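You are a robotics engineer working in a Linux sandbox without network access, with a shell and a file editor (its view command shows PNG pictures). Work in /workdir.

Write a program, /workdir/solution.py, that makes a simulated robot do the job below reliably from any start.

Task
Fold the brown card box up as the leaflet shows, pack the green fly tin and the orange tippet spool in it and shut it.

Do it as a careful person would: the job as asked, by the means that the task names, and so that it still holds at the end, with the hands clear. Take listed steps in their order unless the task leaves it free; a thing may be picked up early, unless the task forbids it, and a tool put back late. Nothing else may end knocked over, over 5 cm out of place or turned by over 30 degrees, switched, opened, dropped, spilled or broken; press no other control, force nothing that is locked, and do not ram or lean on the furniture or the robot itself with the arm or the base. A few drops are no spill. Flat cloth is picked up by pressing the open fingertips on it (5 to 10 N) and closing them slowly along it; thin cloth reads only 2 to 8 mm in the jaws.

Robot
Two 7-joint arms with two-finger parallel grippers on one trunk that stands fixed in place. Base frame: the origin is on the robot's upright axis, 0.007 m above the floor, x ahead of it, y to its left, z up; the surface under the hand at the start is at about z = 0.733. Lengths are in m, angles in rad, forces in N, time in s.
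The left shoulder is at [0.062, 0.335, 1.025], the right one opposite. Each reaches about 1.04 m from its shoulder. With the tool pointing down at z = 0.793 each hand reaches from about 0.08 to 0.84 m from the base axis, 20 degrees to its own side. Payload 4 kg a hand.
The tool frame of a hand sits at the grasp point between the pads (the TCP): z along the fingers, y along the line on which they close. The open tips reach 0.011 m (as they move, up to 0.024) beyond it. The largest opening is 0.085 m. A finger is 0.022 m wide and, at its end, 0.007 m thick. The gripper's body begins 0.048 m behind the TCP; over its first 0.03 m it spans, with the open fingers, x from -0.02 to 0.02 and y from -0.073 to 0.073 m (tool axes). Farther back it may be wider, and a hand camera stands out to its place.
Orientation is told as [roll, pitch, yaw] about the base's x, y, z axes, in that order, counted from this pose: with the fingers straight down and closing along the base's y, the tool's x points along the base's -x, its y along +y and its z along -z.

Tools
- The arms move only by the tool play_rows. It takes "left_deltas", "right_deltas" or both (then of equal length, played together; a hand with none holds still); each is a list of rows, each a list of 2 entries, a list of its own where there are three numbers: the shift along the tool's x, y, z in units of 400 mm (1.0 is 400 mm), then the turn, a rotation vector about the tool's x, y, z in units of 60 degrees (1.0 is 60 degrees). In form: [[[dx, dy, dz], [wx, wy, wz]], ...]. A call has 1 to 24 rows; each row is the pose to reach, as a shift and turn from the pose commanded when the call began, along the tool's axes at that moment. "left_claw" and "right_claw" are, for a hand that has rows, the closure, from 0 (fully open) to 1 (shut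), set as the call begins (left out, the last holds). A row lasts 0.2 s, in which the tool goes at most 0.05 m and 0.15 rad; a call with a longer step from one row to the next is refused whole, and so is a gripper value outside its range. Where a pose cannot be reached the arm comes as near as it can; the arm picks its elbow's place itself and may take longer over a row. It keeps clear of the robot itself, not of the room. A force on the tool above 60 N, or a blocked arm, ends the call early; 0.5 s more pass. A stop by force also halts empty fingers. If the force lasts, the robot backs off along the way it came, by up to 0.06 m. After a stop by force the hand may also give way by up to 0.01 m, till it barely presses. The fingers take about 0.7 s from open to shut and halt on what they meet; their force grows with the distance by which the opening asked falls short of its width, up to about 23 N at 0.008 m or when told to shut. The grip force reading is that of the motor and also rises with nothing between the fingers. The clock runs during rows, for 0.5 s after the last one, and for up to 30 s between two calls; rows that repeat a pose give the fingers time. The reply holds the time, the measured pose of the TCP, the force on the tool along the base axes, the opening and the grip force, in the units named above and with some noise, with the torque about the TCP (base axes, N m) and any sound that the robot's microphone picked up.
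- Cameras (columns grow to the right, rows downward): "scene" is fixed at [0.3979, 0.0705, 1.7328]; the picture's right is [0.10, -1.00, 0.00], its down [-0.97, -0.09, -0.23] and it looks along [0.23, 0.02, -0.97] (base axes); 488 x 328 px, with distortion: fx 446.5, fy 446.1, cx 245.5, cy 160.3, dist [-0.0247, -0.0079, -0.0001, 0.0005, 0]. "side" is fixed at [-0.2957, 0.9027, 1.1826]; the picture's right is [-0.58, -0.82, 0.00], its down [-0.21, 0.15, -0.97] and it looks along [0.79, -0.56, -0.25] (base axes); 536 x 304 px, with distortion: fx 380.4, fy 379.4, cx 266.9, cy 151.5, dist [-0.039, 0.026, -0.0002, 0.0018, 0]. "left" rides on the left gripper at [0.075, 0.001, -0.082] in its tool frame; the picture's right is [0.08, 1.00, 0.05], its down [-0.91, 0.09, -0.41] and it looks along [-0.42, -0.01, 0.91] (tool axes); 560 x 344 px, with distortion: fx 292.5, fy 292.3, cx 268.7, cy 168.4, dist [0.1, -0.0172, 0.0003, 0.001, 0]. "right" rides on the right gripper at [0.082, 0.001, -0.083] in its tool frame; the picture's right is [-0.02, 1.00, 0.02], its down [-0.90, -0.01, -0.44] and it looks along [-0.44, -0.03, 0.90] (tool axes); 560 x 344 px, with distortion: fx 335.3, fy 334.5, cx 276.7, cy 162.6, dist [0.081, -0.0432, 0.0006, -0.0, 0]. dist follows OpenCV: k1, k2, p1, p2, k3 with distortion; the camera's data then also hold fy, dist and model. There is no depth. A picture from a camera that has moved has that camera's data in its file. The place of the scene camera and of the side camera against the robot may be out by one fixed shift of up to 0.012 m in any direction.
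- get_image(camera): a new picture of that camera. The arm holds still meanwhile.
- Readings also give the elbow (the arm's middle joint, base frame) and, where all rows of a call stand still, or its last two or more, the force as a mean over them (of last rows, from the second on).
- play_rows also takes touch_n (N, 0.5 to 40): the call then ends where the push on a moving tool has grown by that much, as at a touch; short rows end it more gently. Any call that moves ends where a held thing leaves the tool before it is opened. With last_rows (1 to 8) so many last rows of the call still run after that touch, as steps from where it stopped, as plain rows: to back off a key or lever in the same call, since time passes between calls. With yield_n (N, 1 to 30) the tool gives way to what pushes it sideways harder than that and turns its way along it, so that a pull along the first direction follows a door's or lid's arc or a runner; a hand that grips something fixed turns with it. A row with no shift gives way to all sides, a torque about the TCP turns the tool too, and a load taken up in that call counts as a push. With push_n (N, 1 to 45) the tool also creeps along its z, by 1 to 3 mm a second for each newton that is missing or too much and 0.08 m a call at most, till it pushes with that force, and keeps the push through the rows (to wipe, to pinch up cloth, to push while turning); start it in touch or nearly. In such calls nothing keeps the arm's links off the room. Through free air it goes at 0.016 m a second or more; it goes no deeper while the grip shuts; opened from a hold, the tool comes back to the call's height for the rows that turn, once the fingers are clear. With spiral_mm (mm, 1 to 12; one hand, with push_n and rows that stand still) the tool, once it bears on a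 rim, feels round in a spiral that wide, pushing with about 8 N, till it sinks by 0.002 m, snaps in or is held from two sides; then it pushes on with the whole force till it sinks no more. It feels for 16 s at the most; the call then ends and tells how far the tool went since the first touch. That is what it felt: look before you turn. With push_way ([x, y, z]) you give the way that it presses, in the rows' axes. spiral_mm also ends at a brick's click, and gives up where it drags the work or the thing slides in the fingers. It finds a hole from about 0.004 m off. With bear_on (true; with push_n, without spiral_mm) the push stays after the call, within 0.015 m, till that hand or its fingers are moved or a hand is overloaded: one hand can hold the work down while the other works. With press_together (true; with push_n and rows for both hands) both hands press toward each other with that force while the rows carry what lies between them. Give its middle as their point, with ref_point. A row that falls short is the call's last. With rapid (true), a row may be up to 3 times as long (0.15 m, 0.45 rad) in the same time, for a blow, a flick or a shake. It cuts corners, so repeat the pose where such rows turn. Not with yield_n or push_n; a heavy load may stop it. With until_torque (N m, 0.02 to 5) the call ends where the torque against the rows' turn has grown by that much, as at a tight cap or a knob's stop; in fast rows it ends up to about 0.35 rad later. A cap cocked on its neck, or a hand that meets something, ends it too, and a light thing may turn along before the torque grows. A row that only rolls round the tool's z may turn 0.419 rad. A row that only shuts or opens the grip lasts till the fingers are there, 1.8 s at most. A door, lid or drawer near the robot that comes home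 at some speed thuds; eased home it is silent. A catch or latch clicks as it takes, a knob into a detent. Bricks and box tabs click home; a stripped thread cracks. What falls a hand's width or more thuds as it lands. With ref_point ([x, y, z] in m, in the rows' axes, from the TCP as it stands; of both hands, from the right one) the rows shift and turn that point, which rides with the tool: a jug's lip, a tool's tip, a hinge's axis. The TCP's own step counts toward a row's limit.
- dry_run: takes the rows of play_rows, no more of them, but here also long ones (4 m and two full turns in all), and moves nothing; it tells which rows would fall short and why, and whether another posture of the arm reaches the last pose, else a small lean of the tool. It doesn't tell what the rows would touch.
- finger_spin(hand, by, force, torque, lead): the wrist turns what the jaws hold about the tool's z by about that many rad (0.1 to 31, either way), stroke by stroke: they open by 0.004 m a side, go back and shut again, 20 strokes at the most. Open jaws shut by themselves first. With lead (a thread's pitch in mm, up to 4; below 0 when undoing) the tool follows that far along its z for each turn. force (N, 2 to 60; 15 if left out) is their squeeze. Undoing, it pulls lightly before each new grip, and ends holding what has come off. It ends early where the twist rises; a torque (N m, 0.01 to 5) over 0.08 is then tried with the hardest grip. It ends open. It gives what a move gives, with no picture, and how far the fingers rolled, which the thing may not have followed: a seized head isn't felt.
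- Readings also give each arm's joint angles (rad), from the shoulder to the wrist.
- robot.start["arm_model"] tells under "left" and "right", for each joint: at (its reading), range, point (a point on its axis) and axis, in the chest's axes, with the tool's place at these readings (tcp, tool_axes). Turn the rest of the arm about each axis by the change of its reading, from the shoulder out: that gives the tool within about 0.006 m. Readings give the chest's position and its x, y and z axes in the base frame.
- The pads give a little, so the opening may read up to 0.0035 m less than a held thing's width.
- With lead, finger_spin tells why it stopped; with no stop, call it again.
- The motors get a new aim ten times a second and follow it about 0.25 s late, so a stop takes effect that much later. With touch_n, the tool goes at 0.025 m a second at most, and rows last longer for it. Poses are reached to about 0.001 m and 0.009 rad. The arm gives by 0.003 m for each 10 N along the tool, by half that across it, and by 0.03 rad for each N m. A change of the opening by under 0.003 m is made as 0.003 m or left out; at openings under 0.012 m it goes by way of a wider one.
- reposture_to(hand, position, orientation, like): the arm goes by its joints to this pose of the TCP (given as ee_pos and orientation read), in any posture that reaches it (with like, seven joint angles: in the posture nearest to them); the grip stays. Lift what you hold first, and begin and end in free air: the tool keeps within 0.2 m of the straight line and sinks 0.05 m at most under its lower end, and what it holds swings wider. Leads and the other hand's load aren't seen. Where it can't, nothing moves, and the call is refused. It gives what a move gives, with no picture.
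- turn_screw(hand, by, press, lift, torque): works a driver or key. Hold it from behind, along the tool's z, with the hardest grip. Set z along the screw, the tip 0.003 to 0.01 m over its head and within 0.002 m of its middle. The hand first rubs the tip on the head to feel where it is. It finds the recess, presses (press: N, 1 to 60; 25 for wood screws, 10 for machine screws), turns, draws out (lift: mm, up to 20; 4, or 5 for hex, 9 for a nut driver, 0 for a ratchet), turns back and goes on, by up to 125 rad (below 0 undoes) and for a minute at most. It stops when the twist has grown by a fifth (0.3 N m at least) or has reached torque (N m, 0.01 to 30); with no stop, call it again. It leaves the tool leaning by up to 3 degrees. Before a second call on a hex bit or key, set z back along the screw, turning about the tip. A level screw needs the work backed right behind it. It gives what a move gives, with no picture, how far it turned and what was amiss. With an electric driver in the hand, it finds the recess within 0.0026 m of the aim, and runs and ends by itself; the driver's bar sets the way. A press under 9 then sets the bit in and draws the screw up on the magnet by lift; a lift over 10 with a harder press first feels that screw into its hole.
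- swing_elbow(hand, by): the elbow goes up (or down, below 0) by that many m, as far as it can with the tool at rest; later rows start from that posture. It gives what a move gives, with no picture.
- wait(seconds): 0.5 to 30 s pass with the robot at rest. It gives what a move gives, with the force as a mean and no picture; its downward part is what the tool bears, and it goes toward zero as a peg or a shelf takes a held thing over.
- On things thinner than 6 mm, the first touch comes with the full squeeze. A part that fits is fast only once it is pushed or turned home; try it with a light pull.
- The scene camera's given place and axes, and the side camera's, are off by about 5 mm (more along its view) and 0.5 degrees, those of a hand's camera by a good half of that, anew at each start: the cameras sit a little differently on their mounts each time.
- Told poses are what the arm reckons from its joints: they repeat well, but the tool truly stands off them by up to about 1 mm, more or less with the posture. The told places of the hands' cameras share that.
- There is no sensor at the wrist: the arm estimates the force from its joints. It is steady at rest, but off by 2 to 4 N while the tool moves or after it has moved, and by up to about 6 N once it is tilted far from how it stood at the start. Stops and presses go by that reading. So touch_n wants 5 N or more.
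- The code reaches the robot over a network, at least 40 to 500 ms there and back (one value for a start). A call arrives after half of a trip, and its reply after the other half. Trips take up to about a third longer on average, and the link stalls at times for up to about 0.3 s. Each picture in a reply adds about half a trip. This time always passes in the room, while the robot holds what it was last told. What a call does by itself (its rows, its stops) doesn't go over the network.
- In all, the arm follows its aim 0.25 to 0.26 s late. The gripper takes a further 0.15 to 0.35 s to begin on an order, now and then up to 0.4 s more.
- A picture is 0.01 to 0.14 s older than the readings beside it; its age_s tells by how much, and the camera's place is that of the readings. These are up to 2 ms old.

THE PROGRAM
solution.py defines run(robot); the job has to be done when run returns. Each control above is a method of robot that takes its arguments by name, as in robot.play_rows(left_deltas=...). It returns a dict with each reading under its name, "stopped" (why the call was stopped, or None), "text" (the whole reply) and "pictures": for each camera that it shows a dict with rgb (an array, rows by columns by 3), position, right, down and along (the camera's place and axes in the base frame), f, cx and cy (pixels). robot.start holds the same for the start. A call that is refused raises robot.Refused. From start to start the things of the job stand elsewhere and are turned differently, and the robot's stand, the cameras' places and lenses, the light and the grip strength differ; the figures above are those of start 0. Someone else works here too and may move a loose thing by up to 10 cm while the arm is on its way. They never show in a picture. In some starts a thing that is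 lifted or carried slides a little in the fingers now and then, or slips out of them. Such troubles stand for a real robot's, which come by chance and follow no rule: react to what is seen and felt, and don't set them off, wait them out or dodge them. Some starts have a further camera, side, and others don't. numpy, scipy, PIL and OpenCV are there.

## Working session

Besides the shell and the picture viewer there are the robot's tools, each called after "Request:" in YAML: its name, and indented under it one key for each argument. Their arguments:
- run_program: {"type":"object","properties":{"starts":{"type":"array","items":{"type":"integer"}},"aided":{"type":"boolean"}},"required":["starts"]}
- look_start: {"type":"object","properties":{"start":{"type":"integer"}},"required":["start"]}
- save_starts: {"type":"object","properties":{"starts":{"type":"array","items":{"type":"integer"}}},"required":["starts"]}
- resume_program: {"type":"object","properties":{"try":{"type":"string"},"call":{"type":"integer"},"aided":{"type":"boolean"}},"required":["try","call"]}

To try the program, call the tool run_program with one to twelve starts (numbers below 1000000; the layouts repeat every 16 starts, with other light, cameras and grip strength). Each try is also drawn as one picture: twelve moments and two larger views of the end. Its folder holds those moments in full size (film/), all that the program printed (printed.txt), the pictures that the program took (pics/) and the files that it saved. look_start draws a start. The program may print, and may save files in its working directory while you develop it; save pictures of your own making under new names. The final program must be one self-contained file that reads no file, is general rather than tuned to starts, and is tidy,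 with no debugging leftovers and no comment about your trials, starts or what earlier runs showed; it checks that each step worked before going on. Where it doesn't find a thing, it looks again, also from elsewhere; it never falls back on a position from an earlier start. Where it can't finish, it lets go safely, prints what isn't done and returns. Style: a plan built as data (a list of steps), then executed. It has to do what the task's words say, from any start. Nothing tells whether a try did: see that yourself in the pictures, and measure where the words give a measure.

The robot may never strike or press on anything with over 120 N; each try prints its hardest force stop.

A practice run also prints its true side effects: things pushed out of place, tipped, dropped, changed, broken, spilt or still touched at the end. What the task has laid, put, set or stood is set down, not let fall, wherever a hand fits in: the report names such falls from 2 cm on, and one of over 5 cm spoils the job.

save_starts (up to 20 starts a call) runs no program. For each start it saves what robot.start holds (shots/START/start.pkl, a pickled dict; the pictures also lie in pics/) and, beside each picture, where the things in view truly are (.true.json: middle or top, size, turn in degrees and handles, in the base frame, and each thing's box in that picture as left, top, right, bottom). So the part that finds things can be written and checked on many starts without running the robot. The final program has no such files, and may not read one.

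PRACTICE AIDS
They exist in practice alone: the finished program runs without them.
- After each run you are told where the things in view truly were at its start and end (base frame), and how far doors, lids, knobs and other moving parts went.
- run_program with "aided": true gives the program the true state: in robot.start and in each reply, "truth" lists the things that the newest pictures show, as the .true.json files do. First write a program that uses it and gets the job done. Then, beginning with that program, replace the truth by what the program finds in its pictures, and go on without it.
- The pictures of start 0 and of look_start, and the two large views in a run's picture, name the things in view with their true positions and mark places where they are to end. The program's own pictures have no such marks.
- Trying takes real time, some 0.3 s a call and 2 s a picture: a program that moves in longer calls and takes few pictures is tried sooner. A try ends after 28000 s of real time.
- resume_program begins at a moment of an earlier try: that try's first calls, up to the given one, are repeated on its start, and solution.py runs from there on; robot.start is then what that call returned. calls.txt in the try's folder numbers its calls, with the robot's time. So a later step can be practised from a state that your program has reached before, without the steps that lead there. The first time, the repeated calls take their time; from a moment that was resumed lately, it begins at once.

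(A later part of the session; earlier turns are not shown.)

```bash
cd /workdir && cat s2/d_see.py s2/e_table.py
```

```text
# ---------------------------------------------------------------- seeing

CELL = 0.003
MAP_CORNER = vec(0.1, -0.9)
MAP_SHAPE = (350, 600)


def cells_to_places(cells, height):
    flat = MAP_CORNER + CELL * np.asarray(cells, float)
    return np.concatenate([flat, np.full(flat.shape[:-1] + (1,), height)], axis=-1)


def sample(image, pixels):
    """The image at a table of pixel places; NaN outside it."""
    return cv2.remap(image, pixels.astype(np.float32), None, cv2.INTER_LINEAR, borderValue=(np.nan,) * 4)


class View:
    """A picture with its camera; `fix` corrects that camera's place (mm), turn (degrees) and zoom (%)."""

    def __init__(self, camera, picture, fix, robot_balls):
        self.camera, self.fix = camera, fix
        self.told_place = np.array(picture["position"])
        self.told_axes = np.column_stack([picture[key] for key in ("right", "down", "along")])
        self.told_focal = vec(picture["f"], picture.get("fy", picture["f"]))
        self.centre = vec(picture["cx"], picture["cy"])
        self.distortion = np.array(picture.get("dist", np.zeros(5)), float)
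        colour = cv2.GaussianBlur(np.asarray(picture["rgb"], np.float32), (0, 0), 0.7)
        red, green, blue = np.moveaxis(np.log(colour + 8), 2, 0)
        self.tones = np.dstack([red - blue, green, green - red])
        self.tones[self.covered(robot_balls)] = np.nan
        self.card = None

    def eye(self, fix=None):
        return self.told_place + self.told_axes @ (self.fix if fix is None else fix)[:3] / 1000

    def axes(self, fix=None):
        return self.told_axes @ rotation(np.radians((self.fix if fix is None else fix)[3:6]))

    def focal(self, fix=None):
        return self.told_focal * (1 + (self.fix if fix is None else fix)[6] / 100)

    def project(self, points, fix=None):
        local = (points - self.eye(fix)) @ self.axes(fix)
        x, y = np.moveaxis(local[..., :2] / np.maximum(local[..., 2:], 1e-4), -1, 0)
        k1, k2, p1, p2, k3 = self.distortion
        r2 = np.minimum(x * x + y * y, 1.5)
        scale = 1 + r2 * (k1 + r2 * (k2 + r2 * k3)) + np.clip(2 * (p1 * y + p2 * x), -0.1, 0.1)
        return np.stack([x * scale + p2 * r2, y * scale + p1 * r2], -1) * self.focal(fix) + self.centre

    def cast(self, pixels, height):
        """Where the pixels' rays meet the level plane at this height."""
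        flat = ((np.asarray(pixels, float) - self.centre) / self.focal()).reshape(-1, 1, 2)
        flat = cv2.undistortPoints(flat, np.eye(3), self.distortion)[:, 0]
        rays = np.c_[flat, np.ones(len(flat))] @ self.axes().T
        return self.eye() + rays * (height - self.eye()[2]) / rays[:, 2:]

    def covered(self, balls):
        """The pixels behind the robot, which is given as rows of (centre, radius)."""
        mask = np.zeros(self.tones.shape[:2], np.uint8)
        sight = balls[:, :3] - self.eye()
        depths, distances = sight @ self.axes()[:, 2], np.linalg.norm(sight, axis=1)
        for pixel, radius, depth, distance in zip(self.project(balls[:, :3]), balls[:, 3], depths, distances):
            if depth > max(2 * radius, 0.5 * distance):
                size = self.told_focal[0] * radius / depth * np.sqrt(distance / depth)
                cv2.circle(mask, (int(pixel[0]), int(pixel[1])), int(size) + 3, 1, -1)
        return mask > 0

    def keep_to_table(self, edge):
        """Blanks what lies beyond the table's edge, and tells card (1) from the grey top (-1) in the rest."""
        pixels = np.indices(self.tones.shape[:2])[::-1].reshape(2, -1).T
        beyond = edge.local(self.cast(pixels, edge.origin[2]))[:, 0] > 0
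        self.tones[beyond.reshape(self.tones.shape[:2])] = np.nan
        warmth = self.tones[::2, ::2, 0]
        self.card = np.nan_to_num(np.clip((warmth - np.nanpercentile(warmth, 10) - 0.22) / 0.08, -1, 1))

    def card_under(self, box):
        """How much more card than table shows where the box would stand in the picture."""
        shape = np.zeros(self.card.shape, np.uint8)
        pixels = np.round(self.project(box.points(slice(None))) / 2).clip(-2000, 2000).astype(np.int32)
        for index in range(len(PANELS)):
            cv2.fillConvexPoly(shape, cv2.convexHull(pixels[RIM_PANEL == index]), 1)
        return (self.card * shape).sum()

    def from_above(self, image, height):
        """The image laid out as a map of the level plane at this height."""
        return sample(image, self.project(cells_to_places(np.dstack(np.indices(MAP_SHAPE)), height)))

    def edges(self, box, reach, names=PANELS):
        """The box's outline points in view, and how like an edge the picture is up to `reach` pixels off them."""
        rims, outward, clear = box.contour(self.eye(), names)
        points = box.points(rims)
        pixels = self.project(points)
        normals = unit(self.project(points + 0.001 * outward) - pixels + 1e-9)
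        if not len(rims):
            return rims, normals, clear, np.zeros((0, 2 * reach + 1))
        steps = np.arange(-reach - 1.5, reach + 2)[:, None]
        profile = sample(self.tones, pixels[:, None] + normals[:, None] * steps)
        drop = profile[:, :-3] - profile[:, 3:]
        strength = np.where(clear[:, None], drop[..., 0] / 0.16, np.abs(drop[..., 1]) / 0.2)
        known = np.isfinite(strength[:, max(reach - 3, 0):reach + 4]).all(1)
        return rims[known], normals[known], clear[known], np.nan_to_num(strength[known])


def outline_score(box, views, names):
    """Outline points off any edge count against the box; those on an edge between card and card count for it."""
    found = [view.edges(box, 1, names) for view in views]
    return sum((np.clip(strength.mean(1), 0, np.where(clear, 0.45, 1)) - 0.45).sum() for _, _, clear, strength in found)


def outline_share(box, views):
    """The share of the box's outline against the room that the pictures bear out."""
    found = [view.edges(box, 2) for view in views]
    hits = np.concatenate([strength[clear].max(1) > 0.5 for _, _, clear, strength in found])
    return hits.sum() / max(len(hits), 60)


def sweep_panels(box, views, choices, expected):
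    """The box with that choice of its panels' angles that fits the pictures best."""
    def merit(angles):
        guess = box.folded(angles)
        return (sum(view.card_under(guess) for view in views) / 25 + outline_score(guess, views, families(angles))
                - 0.15 * sum(min(abs(angle - expected[name]), 30) for name, angle in angles.items()))

    return box.folded(max(choices, key=merit))


def search_table(box, view, turns):
    """Slides the box's outline over the whole table, at each of these turns, to where it fits best."""
    height, half = box.frame.origin[2], 115
    warmth = view.from_above(view.tones[..., 0], height)
    card = np.clip((warmth - np.nanpercentile(warmth[100:230, 130:470], 30)) / 0.35, 0, 1)
    card = np.pad(np.nan_to_num(card, nan=0.5), half, constant_values=0.5).astype(np.float32)
    best, found = -np.inf, box
    for turn in turns:
        choice = Box(box.frame.moved(vec(0, 0, 0), turn), box.angles)
        rays = choice.points(slice(None)) - view.eye()
        shadow = view.eye() + rays * (height - view.eye()[2]) / rays[:, 2:]
        cells = np.round((shadow - box.frame.origin)[:, 1::-1] / CELL + half).astype(np.int32)
        shape = np.zeros((2 * half + 1,) * 2, np.float32)
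        for index in range(len(PANELS)):
            cv2.fillConvexPoly(shape, cv2.convexHull(cells[RIM_PANEL == index]), 1)
        scores = cv2.matchTemplate(card, shape - cv2.blur(shape, (15, 15)), cv2.TM_CCORR)
        if scores.max() > best:
            best, cell = scores.max(), np.unravel_index(scores.argmax(), scores.shape)
            found = Box(Frame(cells_to_places(cell, height), choice.frame.heading), box.angles)
    return found


def matched_edges(box, view, reach, names):
    """Outline points with their normals, the pixels of the edges found near them, and their weights."""
    rims, normals, clear, strength = view.edges(box, reach, names)
    offsets = np.arange(-reach, reach + 1)
    best = offsets[(np.minimum(strength, 1 + 0.3 * strength) * (1 - 0.3 * (offsets / reach) ** 2)).argmax(1)]
    peak = np.clip(strength, 1e-3, None) ** 2 * (np.abs(offsets - best[:, None]) <= 2)
    pixels = view.project(box.points(rims)) + normals * (peak @ offsets / peak.sum(1))[:, None]
    return rims, normals, pixels, np.where(clear, 1.0, 0.15) * (peak.max(1) > 0.25) * (np.abs(best) < reach)


def fit_box(box, views, slack, height_slack=0.0, reaches=(12, 8, 5, 4, 4), names=PANELS):
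    """Fits the box's outline to the pictures; `slack` names the creases and cameras that may give, and how far."""
    spreads = {"place": vec(10, 10, height_slack, 3), **{key: np.atleast_1d(value) for key, value in slack.items()}}
    ends = np.cumsum([len(spread) for spread in spreads.values()])

    def unpack(state):
        change = {key: part * spreads[key] for key, part in zip(spreads, np.split(state, ends[:-1]))}
        angles = {name: box.angles[name] + change.get(name, [0])[0] for name in PANELS}
        fixes = [view.fix + change.get(view.camera, 0) for view in views]
        return Box(box.frame.moved(change["place"][:3], change["place"][3]), angles), fixes

    def misses(state, matches):
        guess, fixes = unpack(state)
        return np.concatenate([((view.project(guess.points(rims), fix) - pixels) * normals).sum(1)
                               for view, fix, (rims, normals, pixels, _) in zip(views, fixes, matches)])

    total, steps = np.zeros(ends[-1]), np.eye(ends[-1])
    for reach in reaches:
        matches = [matched_edges(box, view, reach, names) for view in views]
        miss, state = misses(0 * total, matches), 0 * total
        slopes = np.column_stack([(misses(0.01 * step, matches) - miss) / 0.01 for step in steps])
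        for scale in np.geomspace(reach, 0.2 * reach, 6):
            weight = np.concatenate([match[3] for match in matches]) / (1 + ((miss + slopes @ state) / scale) ** 2)
            weighted = 0.3 * slopes.T * weight
            state = -np.linalg.solve(weighted @ slopes + steps, weighted @ miss + total)
        total += state
        box, fixes = unpack(state)
        for view, fix in zip(views, fixes):
            view.fix[:] = fix
    return box


def track_box(box, views, changed):
    """Fits a box that stands about where it is expected; the changed panels may stand at any angle."""
    loose, expected = families(changed), box.angles
    box = fit_box(box, views, {}, reaches=(30, 16, 8), names=set(PANELS) - loose)
    spans = [(-45, 125) if "ear" in name else (-15, 125) for name in changed]
    if len(changed) > 1:
        twins = [name for name in changed if PANELS[name].parent == PANELS[changed[1]].parent]
        pairs = product(range(0, 110, 6), range(*spans[1], 15))
        box = sweep_panels(box, views, [{changed[0]: a, **dict.fromkeys(twins, b)} for a, b in pairs], expected)
    for name, span in zip(changed, spans):
        box = sweep_panels(box, views, [{name: angle} for angle in np.arange(*span, 2.5)], expected)
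    slack = {name: 8 if name in loose else 3 for name in PANELS if box.angles[name] or name in loose}
    return fit_box(box, views, slack, reaches=(10, 6, 4, 4))


# ---------------------------------------------------------------- the table and the things on it

def green(tones):
    return [tones[..., 2] > threshold for threshold in np.arange(-0.1, 0.6, 0.015)]


def dark_green(tones):
    shade = cv2.blur(np.nan_to_num(tones[..., 1], nan=5), (31, 31)) - tones[..., 1]
    tint = np.where(tones[..., 2] > np.nanmedian(tones[..., 2]) + 0.04, tones[..., 2] + 0.4 * shade, -1)
    return [tint > threshold for threshold in np.arange(0, 0.6, 0.015)]


def orange(tones):
    return [-tones[..., 2] > threshold for threshold in np.arange(0.2, 0.6, 0.02)]


def orange_in_glare(tones):
    glow = np.where(tones[..., 2] < -0.04, tones[..., 1] - 2 * tones[..., 2], 0)
    return [glow > threshold for threshold in np.arange(5.0, 5.9, 0.03)]


Kind = namedtuple("Kind", "colours length width round")
Sighting = namedtuple("Sighting", "middle way length width")
THINGS = {"tin": Kind([green, dark_green], 81, 52, False), "spool": Kind([orange, orange_in_glare], 53, 53, True)}
THING_HEIGHT = 16.0


def footprint(view, blob, kind, level):
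    """The thing that has this blob as its picture when it stands on that level, if shape and size fit."""
    top, foot = (1000 * view.cast(blob, level + height / 1000)[:, :2].astype(np.float32)
                 for height in (THING_HEIGHT, 2))
    area, shape = (cv2.contourArea(top), top) if kind.round else cv2.intersectConvexConvex(
        cv2.convexHull(top), cv2.convexHull(foot))
    if area < 1000:
        return None
    middle, sides, angle = cv2.minAreaRect(shape)
    length, width = max(sides), min(sides)
    angle += 90 * (sides[0] < sides[1])
    full = np.pi * cv2.minEnclosingCircle(shape)[1] ** 2 if kind.round else length * width
    blur = 1000 * (view.eye()[2] - level) / view.focal()[0]
    size = vec(kind.length, kind.width)
    if area < 0.84 * full or np.any(np.abs(vec(length, width) - size - blur) > 0.22 * size + blur):
        return None
    return Sighting(vec(*np.divide(middle, 1000), level), vec(cos(angle), sin(angle), 0), length, width)


def blobs(mask, smoothed):
    """The convex hulls of the mask's patches."""
    mask = cv2.medianBlur(mask.astype(np.uint8), 5 if smoothed else 1)
    return [cv2.convexHull(rim)[:, 0] for rim in cv2.findContours(mask, cv2.RETR_LIST, cv2.CHAIN_APPROX_SIMPLE)[0]
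            if len(rim) > 10 and cv2.contourArea(rim, oriented=True) < -10]


def find_thing(view, name, level):
    """The blob of the thing's colour, shape and size that stays so over the most colour thresholds."""
    kind = THINGS[name]
    for colour in kind.colours:
        found = [footprint(view, blob, kind, level) for mask in colour(view.tones) for blob in blobs(mask, kind.round)]
        found = [sighting for sighting in found if sighting]
        groups = [[other for other in found if np.linalg.norm(other.middle - one.middle) < 0.008] for one in found]
        group = max(groups, key=len, default=[])
        if len(group) > 2:
            return group[len(group) // 2]
    return None


def first_sighting(views, name, level):
    return next(filter(None, (find_thing(view, name, level) for view in views)), None)


def radius_of(sighting):
    return np.hypot(sighting.length, 1.6 * (sighting.length - sighting.width)) / 2


def table_edge(view, height):
    """A frame on the line where the grey table top ends toward the robot."""
    warmth = view.from_above(view.tones[..., 0], height)
    step = np.clip(np.nan_to_num(np.roll(warmth, 2, 0) - np.roll(warmth, -2, 0)), -0.15, 0.15)
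    step = np.pad(step, ((200, 200), (0, 0)))
    middle = MAP_SHAPE[1] // 2
    rows, columns, slants = np.arange(30, 190), np.arange(-170, 171), np.arange(-35, 35, 0.5)
    scores = np.array([step[200 + rows[:, None] - np.round(columns * tan(slant)).astype(int), middle + columns].sum(1)
                       for slant in slants])
    slant, row = np.unravel_index(scores.argmax(), scores.shape)
    return Frame(cells_to_places((rows[row], middle), height), 90 + slants[slant])


def clutter(view, box, edge, sightings):
    """Places on the table where anything shows but the plain top, the box and the things to pack."""
    height = box.frame.origin[2]
    tones = cv2.GaussianBlur(view.from_above(view.tones, height), (0, 0), 0.8)
    contrast = np.nan_to_num(np.linalg.norm(np.dstack(np.gradient(tones, axis=(0, 1))), axis=2))
    _, labels, stats, _ = cv2.connectedComponentsWithStats((contrast > 0.022).astype(np.uint8))
    marked = (labels > 0) & (stats[labels, cv2.CC_STAT_AREA] > 100)
    places = cells_to_places(2 * np.argwhere(marked[::2, ::2]), height)
    places = places[edge.local(places)[:, 0] < -20]
    keep = blank_distance(box.frame.local(places)) > 14
    for sighting in sightings:
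        keep &= np.linalg.norm(places - sighting.middle, axis=1) > 0.0005 * sighting.length + 0.03
    return places[keep]


def distance_table():
    """Distances from the flat blank in mm, over a grid of 2 mm around its floor's middle."""
    free = np.ones((501, 501), np.uint8)
    for panel in PANELS.values():
        cv2.fillConvexPoly(free, np.round(np.fliplr(panel.outline) / 2 + 250).astype(np.int32), 0)
    return 2 * cv2.distanceTransform(free, cv2.DIST_L2, 5)


DISTANCES = distance_table()


def blank_distance(points):
    cells = np.clip(np.round(points[..., :2] / 2 + 250).astype(int), 0, 500)
    return DISTANCES[cells[..., 0], cells[..., 1]]


def hands_for(frame):
    """Which hand works at which end of the box."""
    return dict(zip((FRONT, BACK), ("left", "right") if frame.axes[1, 1] < 0 else ("right", "left")))


def drag_path(start, goal, detour, count=12):
    """Frames from start to goal, bowed toward the robot by `detour` (m)."""
    turn = (goal.heading - start.heading + 180) % 360 - 180
    return [Frame(start.origin + share * (goal.origin - start.origin) - vec(detour * sin(180 * share), 0, 0),
                  start.heading + share * turn) for share in np.linspace(0, 1, count + 1)]


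def in_the_way(sighting, path, margin=40):
    """Whether the blank would push the thing on this path, or end too near it for the fingers."""
    gaps = [blank_distance(frame.local(sighting.middle)) - radius_of(sighting) for frame in path]
    return gaps[-1] < margin or min(gaps) < min(gaps[0] - 3, 10)


WRIST_RANGE = {FRONT: [(-130, -180, 0), (-25, 85, 0), (132, -182, 0), (0, -345, 0)],
               BACK: [(-133, 130, 0), (-146, 320, 0), (132, 182, 0), (146, 320, 0), (140, 355, 0)]}


def work_path(frame, edge, obstacles, sightings, shoulders):
    """The way to the best place for folding: on the table, in easy reach and with room for the hands."""
    def room(place):
        return blank_distance(place.local(obstacles)).min(initial=100)

    def place_cost(path):
        goal, clear = path[-1], room(path[-1])
        spans = [1000 * np.linalg.norm((wrist - shoulders[hand])[:2])
                 for end, hand in hands_for(goal).items() for wrist in goal.place(WRIST_RANGE[end])]
        overhang = edge.local(goal.place([(145, -60, 0), (145, 60, 0), (135, 230, 0)]))[:, 0].max()
        excess = vec(max(spans) - 670, 305 - min(spans), overhang - 5, 75 - clear)
        return (np.maximum(0.7 * excess, 0).sum() + np.maximum(10 * (excess - 38), 0).sum()
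                + 25 * sum(in_the_way(one, path) for one in sightings)
                + 100 * np.linalg.norm(goal.origin - frame.origin) + 0.5 * abs(goal.heading % 180 - 90))

    def path_cost(path):
        clear = [room(place) for place in path]
        return place_cost(path) + 20 * max(min(clear[0], 20) - min(clear), 0)

    along = edge.heading + 180 * (frame.axes[1, 1] < 0)
    goals = [Frame(edge.place((-inset, side, 0)), along + turn)
             for inset in range(100, 180, 10) for side in range(-160, 200, 15) for turn in range(-15, 16, 3)]
    goals.sort(key=lambda goal: place_cost([goal]))
    return min((drag_path(frame, goal, detour) for goal in goals[:150] for detour in (0, 0.02, 0.04)), key=path_cost)
```

```bash
cd /workdir && cat s2/f_hands.py s2/h_plan.py
```

```text
# ---------------------------------------------------------------- the hands, in the box's frame

Leg = namedtuple("Leg", "tip attitude speed")
Fold = namedtuple("Fold", "hinge out length attitude opening")


def leaning(end, lean, sideways=0.0):
    """A hand that closes across the box, its body and camera toward its own end."""
    return axes_from(vec(-tan(sideways), -end * tan(lean), -1), vec(0, end, 0))


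def lengthwise(end, lean):
    """A hand that closes along the box, leaning toward its own end, its camera away from the robot."""
    return axes_from(leaning(end, lean)[:, 2], vec(-1, 0, 0))


def corner(attitude, way):
    """From the middle of the shut fingertips to their outermost corner or edge along `way`."""
    x, y = attitude[:, 0], attitude[:, 1]
    return 11 * x * np.sign(round(x @ way, 3)) + 7.5 * y * np.sign(round(y @ way, 3))


def low_corner(attitude, out, opening):
    """From the middle of the fingertips to the low corner that pushes against `out`; a pad's, if open."""
    if not opening:
        return corner(attitude, -UP - 0.05 * out)
    x, y = attitude[:, 0], attitude[:, 1]
    return 11 * x * np.sign(round(-x[2], 3)) + opening / 2 * y * np.sign(y @ out)


def midway(end, y, z, lean, speed=60, ahead=11, attitude=leaning):
    """A leg in the box's middle plane for the point `ahead` of the fingertips' middle, seen from their end."""
    return Leg(vec(0, y + end * ahead * cos(lean), z - ahead * sin(lean)), attitude(end, lean), speed)


class Hands:
    """Moves the middles of the fingertips along legs that are given in a frame on the table."""

    def __init__(self, robot, frame):
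        self.arms, self.frame = Arms(robot), frame
        self.held_at = None

    def hand(self, end):
        return hands_for(self.frame)[end]

    def pose(self, end, tip, attitude):
        tool = axes_from(self.frame.axes @ attitude[:, 2], self.frame.axes @ attitude[:, 0])
        return self.frame.place(tip) - tool[:, 2] * tip_reach(self.arms.opening[self.hand(end)]) / 1000, tool

    def stance(self, end, position, tool):
        reach = tip_reach(self.arms.opening[self.hand(end)]) / 1000
        local = self.frame.axes.T @ tool
        return self.frame.local(position + tool[:, 2] * reach), axes_from(local[:, 2], local[:, 0])

    def tip(self, end):
        return self.stance(end, *self.arms.pose(self.hand(end)))[0]

    def aimed(self, end):
        return self.stance(end, *self.arms.aim[self.hand(end)])

    def force(self, end):
        return self.frame.axes.T @ self.arms.force(self.hand(end))

    def width(self, end):
        return self.arms.width(self.hand(end))

    def shifted(self, end, shift, speed):
        tip, attitude = self.aimed(end)
        return Leg(tip + shift, attitude, speed)

    def over(self, end, tip, attitude, height=90):
        """Legs up, across and down to a place."""
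        here, now = self.aimed(end)
        up = [Leg(vec(*here[:2], height), now, 200)] if here[2] < height - 5 else []
        return up + [Leg(vec(*tip[:2], max(height, tip[2])), attitude, 240), Leg(tip, attitude, 160)]

    def move(self, legs, openings=None, **options):
        """Moves one or both hands along their legs, at the legs' speeds in mm/s."""
        openings = {self.hand(end): opening for end, opening in (openings or {}).items()}
        self.arms.opening.update(openings)
        rows = {}
        for end in legs:
            poses = [self.arms.aim[self.hand(end)]]
            for tip, attitude, speed in legs[end]:
                poses += between(poses[-1], self.pose(end, tip, attitude), min(0.048, speed * 0.0002))
            rows[self.hand(end)] = poses[1:]
        self.arms.play(rows, openings, **options)

    def go(self, end, *legs, opening=None, **options):
        self.move({end: legs}, None if opening is None else {end: opening}, **options)

    def grip(self, end, opening):
        hand = self.hand(end)
        self.arms.opening[hand] = opening
        self.arms.play({hand: [self.arms.aim[hand]]}, {hand: opening})

    def bear(self, wanted, tries=3):
        """Shifts the hands' aims until they feel these forces (NaN: any)."""
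        for _ in range(tries):
            excess = {end: np.nan_to_num(self.force(end) - force) for end, force in wanted.items()}
            if max(np.abs(force).max() for force in excess.values()) < 2.0:
                return
            self.move({end: [self.shifted(end, np.clip(force * [0.65, 0.75, 0.5], -9, 9), 25)] * 2
                       for end, force in excess.items()})

    def pressing(self, end, spot, lean=25, depth=11):
        """Legs that press shut fingers on card that lies flat."""
        attitude = leaning(end, lean)
        tip = vec(*spot[:2], CARD) - corner(attitude, -UP)
        return self.over(end, tip + 8 * UP, attitude) + [Leg(tip + depth * vec(0.2, 0, -1), attitude, 30)]

    def hold(self, end, spot, lean=25):
        """Holds the box down at this spot."""
        self.go(end, *self.pressing(end, spot, lean), opening=0)
        if self.force(end)[2] < 6 or self.tip(end)[2] > 12:
            raise Hitch("the holding fingers are not on flat card")
        self.held_at = self.tip(end)
        self.bear({end: vec(-3, np.nan, 32)}, 1)
        if self.force(end)[2] < 24:
            self.bear({end: vec(-2, np.nan, 32)}, 1)

    def slid(self, end):
        """How far the card has slid with the holding fingers."""
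        return (self.tip(end) - self.held_at) * [1, 1, 0]

    def follow(self, end):
        self.frame = self.frame.moved(self.slid(end))

    def letting_go(self, end):
        """Legs that take the load off a pressing hand without dragging the card."""
        return [Leg(self.tip(end) + lift * UP, self.aimed(end)[1], 60) for lift in (1, 10)]

    def hook(self, end, fold, start, stop, push):
        """Presses a fingertip on a panel's cut edge and carries that round the crease by friction."""
        hinge, out, length, attitude, opening = fold
        edge = (hinge + out * length * cos(start) + UP * max(length * sin(start) - 12, 0)
                - low_corner(attitude, out, opening))
        if start:
            self.go(end, *self.over(end, edge + 12 * out, attitude, 0), opening=opening)
        else:
            self.go(end, *self.over(end, edge - 12 * out + 12 * UP, attitude, 75),
                    Leg(edge - 12 * out - 1.5 * UP, attitude, 25), opening=opening)
            edge[2] = min(self.tip(end)[2] - CARD - 0.2 + 0.5 * out[0], edge[2])
            self.go(end, Leg(edge - 12 * out + 7 * UP, attitude, 60), Leg(edge + 6 * out + 7 * UP, attitude, 60),
                    Leg(edge + 6 * out, attitude, 20))
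        self.go(end, Leg(edge - 7 * out, attitude, 25))
        unstrained = Leg(*self.aimed(-end), 10)
        self.bear({end: np.where(out == 0, np.nan, push * out), -end: np.where(out == 0, np.nan, -0.7 * push * out)})
        base = self.aimed(end)[0] - length * (out * cos(start) + UP * sin(start))
        arc = [Leg(base + length * (out * cos(angle) + UP * sin(angle)), attitude, 40)
               for angle in np.arange(start + 5, stop + 1, 5)]
        self.go(end, *arc[:4])
        self.go(end, *arc[4:8] or arc[-1:])
        self.move({end: arc[8:] or [self.shifted(end, 8 * out, 40)], -end: [unstrained]})
        self.follow(-end)

    def lift_edge(self, end, fold, start, stop, push):
        """Raises a panel; a flat one is first lifted a little and let go, to get the finger well under its edge."""
        if start < 8:
            self.hook(end, fold, 0, 40, push)
            self.go(end, self.shifted(end, 26 * fold.out - 22 * UP, 60))
            start = 15
        self.hook(end, fold, min(start, stop - 10), stop, push)

    def get_behind(self, end, fold, start, push):
        """Gets shut fingers behind a panel, which is hooked up first if it lies flat."""
        if start < 25:
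            self.hook(end, fold, 0, 60, push)
        else:
            beside = fold.hinge + fold.out * (fold.length + 8) + 10 * UP - low_corner(fold.attitude, fold.out, 0)
            self.go(end, *self.over(end, beside, fold.attitude, 75), opening=0)

    def crease(self, end, fold, angle, dwell):
        """Pushes a raised panel on to this angle and keeps it there while the crease sets."""
        hinge, out, length, attitude, opening = fold
        contact = low_corner(attitude, out, opening) if opening else corner(attitude, -out - 0.05 * UP)
        radii, half = length - vec(8, 10, 12, 14, 14, 14, 14, 14), CARD / 2
        arc = [Leg(hinge + out * (radius * cos(a) + half * sin(a)) + UP * (half + radius * sin(a) - half * cos(a))
                   - contact, attitude, 70) for radius, a in zip(radii, np.linspace(85, angle, len(radii)))]
        if opening:
            self.grip(end, opening)
        self.go(end, *arc)
        push = UP * cos(angle) - out * sin(angle)
        for _ in range(2):
            self.follow(-end)
            lag = (arc[-1].tip - self.tip(end)) @ push
            self.go(end, self.shifted(end, push * np.clip(1.6 * lag, -2, 10), 40))
        self.arms.wait(dwell)
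        self.go(end, *[leg._replace(speed=130) for leg in arc[::-2]],
                Leg(hinge + out * 25 + UP * (length + 14) - contact, attitude, 130))


# ---------------------------------------------------------------- the plan

Step = namedtuple("Step", "goal action check")
EARS = [name for end in ("front", "back") for name in PANELS if name.endswith(end + " ear")]
PLAN = [
    Step("blank found", (Job.survey,), (Job.blank_found,)),
    Step("blank laid ready", (Job.lay_ready,), (Job.lies_ready,)),
    *[Step(side + " side up", (Job.fold_side, side + " side"),
           (Job.folded, "tray",
            {side + " side": (84.5, 100), side + " front ear": (-50, 50), side + " back ear": (-50, 50)}))
      for side in ("near", "far")],
    *[Step(name + " in", (Job.fold_ear, name), (Job.folded, "tray", {name: (66, 110)})) for name in EARS],
    Step("front wall up", (Job.raise_front,),
         (Job.folded, "tray", {"front wall": (22, 68), "inner wall": (-25, 55), "wall top": (-35, 45)})),
    Step("inner wall locked", (Job.lock_inner_wall,), (Job.locked,)),
    *[Step(name + " up", (Job.fold_wing, name), (Job.folded, "lid", {name: (88, 106)}))
      for name in ("far wing", "near wing")],
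    Step("flap up", (Job.fold_flap,), (Job.folded, "lid", {"flap": (35, 80)})),
    Step("back wall up", (Job.raise_back,), (Job.folded, "open", {"back wall": (25, 65), "lid": (-20, 20)})),
    Step("tin packed", (Job.pack, "tin", -26), (Job.lies_inside, "tin", -60, 10)),
    Step("tin moved up", (Job.nudge_tin,), (Job.lies_inside, "tin", -60, -40)),
    Step("spool packed", (Job.pack, "spool", 27), (Job.lies_inside, "spool", 0, 55)),
    Step("lid shut", (Job.shut,), (Job.is_shut,)),
]
ATTEMPTS = (0, 1, 2, 1, 2)


def carry_out(job, step):
    """Tries a step until its check says that it worked; a higher attempt is made with more force."""
    def attempt(method, *arguments):
        try:
            return method(job, *arguments)
        except (Hitch, job.robot.Refused, ValueError, cv2.error) as trouble:
            print(f"{step.goal}: {trouble}")
            return None

    for job.attempt in ATTEMPTS:
        attempt(Job.keep_in_place)
        attempt(*step.action)
        attempt(Job.let_go)
        if attempt(*step.check):
            return True
    return False


def run(robot):
    job = Job(robot)
    for index, step in enumerate(PLAN):
        if not carry_out(job, step):
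            print("Not done: " + ", ".join(rest.goal for rest in PLAN[index:]))
            return
    print("The box is folded, packed and shut.")
```

```bash
cd /workdir && sed -n 1,280p s2/g_job.py
```

```text
# ---------------------------------------------------------------- the job

TABLE_GUESS = 0.74
PRESSED_TIP_HEIGHT = 6.4
HAND_CAMERA_SLACK = vec(2, 2, 2, 0.25, 0.25, 0.25, 1)
CAMERA_SLACK = {"left": HAND_CAMERA_SLACK, "right": HAND_CAMERA_SLACK, "scene": vec(8, 8, 10, 0.6, 0.6, 0.6, 1)}
VIEWPOINTS = {"tray": [(-100, 120, 10), (100, 120, 10)], "ends": [(-100, 120, 10), (190, 120, 10)],
              "lid": [(-100, 120, 10), (240, 120, 10)], "open": [(-100, 120, 10), (130, 205, 10)],
              "shut": [(-110, 130, 35), (110, 130, 35)]}


def on_back(angle, along, off=-CARD / 2):
    """(y, z) of a point so far along the straight back wall and lid at this angle, and so far off their middle."""
    return 64 + along * cos(angle) - off * sin(angle), CARD / 2 + along * sin(angle) + off * cos(angle)


class Job(Hands):
    """What is known of the box and the things, and the ways to look at them and work on them."""

    def __init__(self, robot):
        super().__init__(robot, Frame(vec(0.5, 0, TABLE_GUESS), -90))
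        self.robot = robot
        self.fixes = {camera: np.zeros(7) for camera in CAMERA_SLACK}
        self.angles = dict.fromkeys(PANELS, 0.0)
        self.seen, self.edge, self.obstacles, self.work_place = {}, None, None, None
        self.attempt, self.surveyed, self.placed, self.held = 0, False, False, None

    # Looking

    def view(self, camera):
        picture = self.robot.get_image(camera=camera)["pictures"][camera]
        return View(camera, picture, self.fixes[camera], self.arms.balls())

    def adopt(self, box):
        self.frame, self.angles = box.frame, box.angles

    def clear_view(self):
        """Takes both arms out to the sides, high over the table."""
        for hand, side in HANDS.items():
            place = vec(0.45 - 0.06 * self.attempt, side * (0.48 + 0.05 * self.attempt), self.frame.origin[2] + 0.3)
            self.arms.reposture(hand, (place, axes_from(vec(0, -0.1 * side, -1), vec(0, side, 0))))
        return self.view("scene")

    def overviews(self):
        """Pictures of the whole table, from overhead and from each hand high over its side, in changing order."""
        scene = self.clear_view()
        if self.attempt < 2:
            yield scene
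        for hand, side in HANDS.items():
            place = vec(0.5, side * (0.24 + 0.08 * self.attempt), self.frame.origin[2] + 0.3)
            self.arms.reposture(hand, (place, FINGERS_DOWN))
            yield self.view(hand)
        yield scene

    def stand_back(self, viewpoint):
        """Lifts both hands to where their cameras see the box from its two ends."""
        rise, across = {}, {}
        for end, (y, z, lean) in zip((FRONT, BACK), VIEWPOINTS[viewpoint]):
            here, attitude = self.aimed(end)
            retreat = attitude[:, 2] / attitude[2, 2] * [1, 0.6, 1]
            rise[end] = [Leg(here + retreat * max(z - 20 - here[2], 0), attitude, 200)]
            across[end] = [Leg(vec(0, y, z), leaning(end, lean), 240)]
        try:
            self.move({end: rise[end] + across[end] for end in rise}, {FRONT: 0, BACK: 0})
        except Hitch:
            self.move(across)
        for hand in sorted(self.arms.adrift):
            self.arms.reposture(hand, self.arms.aim[hand])

    def look(self, viewpoint, expected):
        """Finds the box anew, and the angles of the panels that were worked on; if need be from overhead first."""
        box = Box(self.frame, self.angles).folded(expected)
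        for lost in (False, True):
            if lost:
                scene = self.clear_view()
                box = fit_box(search_table(box, scene, range(-45, 46, 3)), [scene], {})
                self.frame = box.frame
            self.stand_back(viewpoint)
            views = [self.view(hand) for hand in HANDS]
            for view in views:
                view.keep_to_table(self.edge)
            found = track_box(box, views, list(expected))
            if outline_share(found, views) > 0.85:
                return self.adopt(found)
        raise Hitch("the box is not in sight")

    def folded(self, viewpoint, limits):
        """Whether these panels stand within these angles."""
        self.look(viewpoint, {name: np.mean(span) for name, span in limits.items()})
        return all(low <= self.angles[name] <= high for name, (low, high) in limits.items())

    def locked(self):
        """Whether the front stands as a double wall whose tabs were heard to click."""
        upright = self.folded("ends", {"front wall": (74, 104), "inner wall": (60, 120), "wall top": (60, 120)})
        if upright:
            self.angles.update(dict.fromkeys(families(["front wall", "near side", "far side"]), 89.0))
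        return upright and self.arms.clicks > 0

    def is_shut(self):
        """Whether the lid lies flush, as it does only while its tucked flap holds it."""
        self.angles["flap"] = 88.0
        return self.folded("shut", {"back wall": (78, 98), "lid": (84, 100)})

    def survey(self):
        """Finds the blank, feels the table's height and sets the cameras right against the blank's outline."""
        self.fixes = {camera: np.zeros(7) for camera in CAMERA_SLACK}
        scene = self.clear_view()
        box = fit_box(search_table(Box(self.frame, {}), scene, range(0, 360, 3)), [scene], {})
        if outline_share(box, [scene]) < 0.6:
            raise Hitch("the blank is not in sight")
        middle = box.frame.place((0, 50, 0))
        middle[0] = min(middle[0], 0.56)
        self.frame = Frame(middle, 90 * np.sign(box.frame.axes[1, 1]))

        def views_from(near, apart, height, turn, lean):
            ways = {end: vec(sin(turn), end * cos(turn), 0) for end in (FRONT, BACK)}
            self.move({end: self.over(end, vec(near, end * apart, height), axes_from(-UP - way * tan(lean), way))
                       for end, way in ways.items()}, {FRONT: 0, BACK: 0})
            return [self.view(hand) for hand in HANDS]

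        views = views_from(60, 150, 150, 28, 0) + views_from(0, 180, 150, 5, -12) + views_from(-20, 130, 130, -35, 12)
        box = fit_box(box, views, {}, 10, (40, 30, 20, 12, 8, 5))
        self.frame = Frame(vec(*middle[:2], box.frame.origin[2]), self.frame.heading)
        self.go(BACK, *self.pressing(BACK, self.frame.local(box.frame.place((0, 30, 0)))))
        if self.force(BACK)[2] < 5:
            raise Hitch("the table is not where it was seen")
        height = self.frame.place(self.tip(BACK) - PRESSED_TIP_HEIGHT * UP)[2]
        self.go(BACK, *self.letting_go(BACK))
        box = Box(Frame(vec(*box.frame.origin[:2], height), box.frame.heading), {})
        self.adopt(fit_box(box, views + [scene], CAMERA_SLACK, 0, (16, 12, 8, 6, 5, 4, 4)))
        self.edge = table_edge(scene, height)
        self.seen = {name: first_sighting([scene] + views, name, height) for name in THINGS}
        self.obstacles = clutter(scene, Box(self.frame, {}), self.edge, self.sightings())
        self.surveyed = outline_share(Box(self.frame, {}), views) > 0.75

    def blank_found(self):
        return self.surveyed

    def sightings(self):
        return [sighting for sighting in self.seen.values() if sighting]

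    # Making room

    def lay_ready(self):
        """Chooses the place for folding, sets aside what is in the way and slides the blank there."""
        shoulders = {hand: model.points[1] for hand, model in self.arms.model.items()}
        path = work_path(self.frame, self.edge, self.obstacles, self.sightings(), shoulders)
        self.work_place = path[-1]
        for name, sighting in self.seen.items():
            if sighting and in_the_way(sighting, path):
                self.set_aside(name, path)
        self.slide(path)

    def slide(self, path):
        """Slides the box under both hands' fingertips, which go a little farther as the card lags behind them."""
        self.frame = path[-1]
        tracks = {end: self.drag_track(end, path) for end in (FRONT, BACK)}
        self.move({end: self.pressing(end, track[0], depth=8) for end, track in tracks.items()}, {FRONT: 0, BACK: 0})
        goals = {end: self.tip(end) + 1.1 * (track[-1] - track[0]) for end, track in tracks.items()}
        self.move({end: [self.shifted(end, spot - track[0], 60) for spot in track] for end, track in tracks.items()})
        self.move({end: [self.shifted(end, (goal - self.tip(end)) * [1.5, 1.5, 0], 30)] for end, goal in goals.items()})

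    def drag_track(self, end, path):
        """The way of a spot far out on this end of the blank that stays over the table and within reach."""
        def flaws(spot):
            return sum(self.edge.local(place)[0] > -45
                       or not self.reachable(end, self.frame.local(place) + 50 * UP, leaning(end, 25))
                       for place in (frame.place(spot) for frame in path[::6]))

        rows = {FRONT: (0,) if self.angles["front wall"] else (-150, -90, -30), BACK: (205, 150, 90)}[end]
        spot = min(((x, y, 0) for y in rows for x in (0, 40, -40)), key=flaws)
        return [self.frame.local(frame.place(spot)) for frame in path]

    def displacement(self):
        ends = [(0, -120, 0), (0, 230, 0)]
        return np.abs((self.work_place.local(self.frame.place(ends)) - ends) * [1, 0.7, 0]).max()

    def lies_ready(self):
        self.look("ends", {})
        self.placed = self.work_place is not None and self.displacement() < 12 + 4 * self.attempt
        return self.placed

    def keep_in_place(self):
        """Slides the box back if it has wandered off, as long as its lid lies flat to be pressed on."""
        for _ in range(2):
            if self.placed and self.angles["back wall"] < 5 and self.displacement() > 20:
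                self.slide(drag_path(self.frame, self.work_place, 0))
                self.let_go()
                self.look("ends", {})

    def set_aside(self, name, path):
        """Puts a thing down at the nearest free spot in easy reach that the blank's path leaves alone."""
        end = self.pick(name)
        sighting, shoulder = self.seen[name], self.arms.model[self.hand(end)].points[1]
        others = np.array([*self.obstacles, *(other.middle for other in self.sightings() if other is not sighting)])

        def cost(spot):
            gaps = [1000 * np.linalg.norm(others - point, axis=1).min() - radius_of(sighting)
                    for point in np.linspace(sighting.middle, spot, 6)]
            excess = vec(50 - gaps[-1], min(gaps[0], 30) - min(gaps), self.edge.local(spot)[0] + 70,
                         5 * (1000 * np.linalg.norm((spot - shoulder)[:2]) - 700))
            return (1000 * np.linalg.norm(spot - sighting.middle) + 10 * np.maximum(excess, 0).sum()
                    + 1000 * in_the_way(sighting._replace(middle=spot), path, 60))

        steps = np.arange(-0.24, 0.25, 0.02)
        spot = min((sighting.middle + vec(x, y, 0) for x in steps for y in steps), key=cost)
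        self.carry(end, self.shifted(end, self.frame.local(spot) - self.frame.local(sighting.middle), 120))
        self.set_down(end, name, 0)

    # Folding

    def hook_push(self):
        return min(16 + 3 * self.attempt, 22)

    def fold_side(self, name):
        """Folds a side so far over that it springs back to upright."""
        out = PANELS[name].out
        fold = Fold(PANELS[name].hinge + vec(0, 12, 0), out, 55.3, leaning(BACK, 20, 5.2 * out[0]), 72)
        self.hold(FRONT, vec(0, -15, 0) - 45 * out)
        if self.angles[name] < 60:
            self.lift_edge(BACK, fold, self.angles[name], 65, self.hook_push())
        else:
            astride = fold.hinge + out * fold.length * cos(self.angles[name]) + 40 * UP
            self.go(BACK, *self.over(BACK, astride, fold.attitude), opening=30)
        self.crease(BACK, fold._replace(opening=30), 147.5 + 0.5 * out[0] + 0.7 * self.attempt, 8)

    def fold_ear(self, name):
        """Sweeps the ear round while the holding hand backs its side up, then pinches it till the crease sets."""
        end, side = int(PANELS[name].out[1]), PANELS[PANELS[name].parent].out[0]
        gap = 23 - 4 * self.attempt

        def leg(inward, outward, opening, height=23, sideways=0):
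            """Places the inner finger's pad so far in from the side and out from the ear's crease."""
            tip = vec(side * (91.5 - inward + opening / 2), end * (71.6 + outward), height)
            return Leg(tip, leaning(end, 12, side * sideways), 70 if height < 50 else 150)

        self.go(end, Leg(vec(side * 60, end * 130, 100), leaning(end, 12), 240), opening=52)
        self.hold(-end, (side * 54, -end * 30), 20)
        splay = min(self.angles[name], -10)
        behind = leg(60 * sin(splay) - 26, 44 * cos(1.3 * splay), 52, sideways=-4)
        strokes = [[(44 * sin(splay) - 10, 44 * cos(1.3 * splay)), (-12, 43), (6, 42)], [(19, 36), (27, 26)],
                   [(32, 10), (34, -12), (36, -35)]]
        self.go(end, *self.over(end, behind.tip, behind.attitude, 85))
        for stroke in strokes:
            self.go(end, *[leg(*place, 52) for place in stroke])
        self.go(end, leg(gap - 2.5, -35, gap), opening=gap)
        self.arms.wait(6)
        self.go(end, *[leg(gap - 2.5, -35, gap)] * 2, leg(34, -33, 38), leg(32, -10, 38), leg(26, 10, 38),
                leg(22, 14, 38, 85), opening=38)

    def raise_front(self):
        """Lifts the inner wall's edge, grips that wall and carries the front wall up by it."""
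        def leg(y, z, lean, ahead=0, speed=60):
            return midway(FRONT, y, z, lean, speed, ahead, lengthwise)

        def carried(wall, lean):
            return leg(-64 - 58.6 * cos(wall) - 24 * sin(lean), 1.5 + 58.6 * sin(wall) + 24 * cos(lean), lean, 0, 50)

        fold = Fold(vec(0, -122, 0), vec(0, -1, 0), 56.5, lengthwise(FRONT, 5), 60)
        self.go(FRONT, leg(-160, 110, 4, 0, 200), opening=fold.opening)
        self.hold(BACK, (0, -5))
        self.hook(FRONT, fold, 0, 50, self.hook_push() - 2)
        self.go(FRONT, leg(-186, self.aimed(FRONT)[0][2], 4, -30))
        self.follow(BACK)
        self.go(FRONT, leg(-192, 30, 40, -30, 100), leg(-186, 7, 40, -30), leg(-166, 7, 40, -30))
        self.go(FRONT, *[leg(-158, 16, 40, -13)] * 4, opening=26)
        self.go(FRONT, carried(4, 42))
        self.grip_card(FRONT)
        for wall, lean in [(20, 32), (40, 22), (60, 12), (85, 4)]:
            self.go(FRONT, carried(wall, lean))
        self.arms.wait(4)
        self.go(FRONT, carried(58, 10))
        self.grip(FRONT, 46)
        self.go(FRONT, leg(-112, 125, 10, 0, 150))

    def grip_card(self, end):
        self.grip(end, 0)
        if not 1.2 < self.width(end) < 9:
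```

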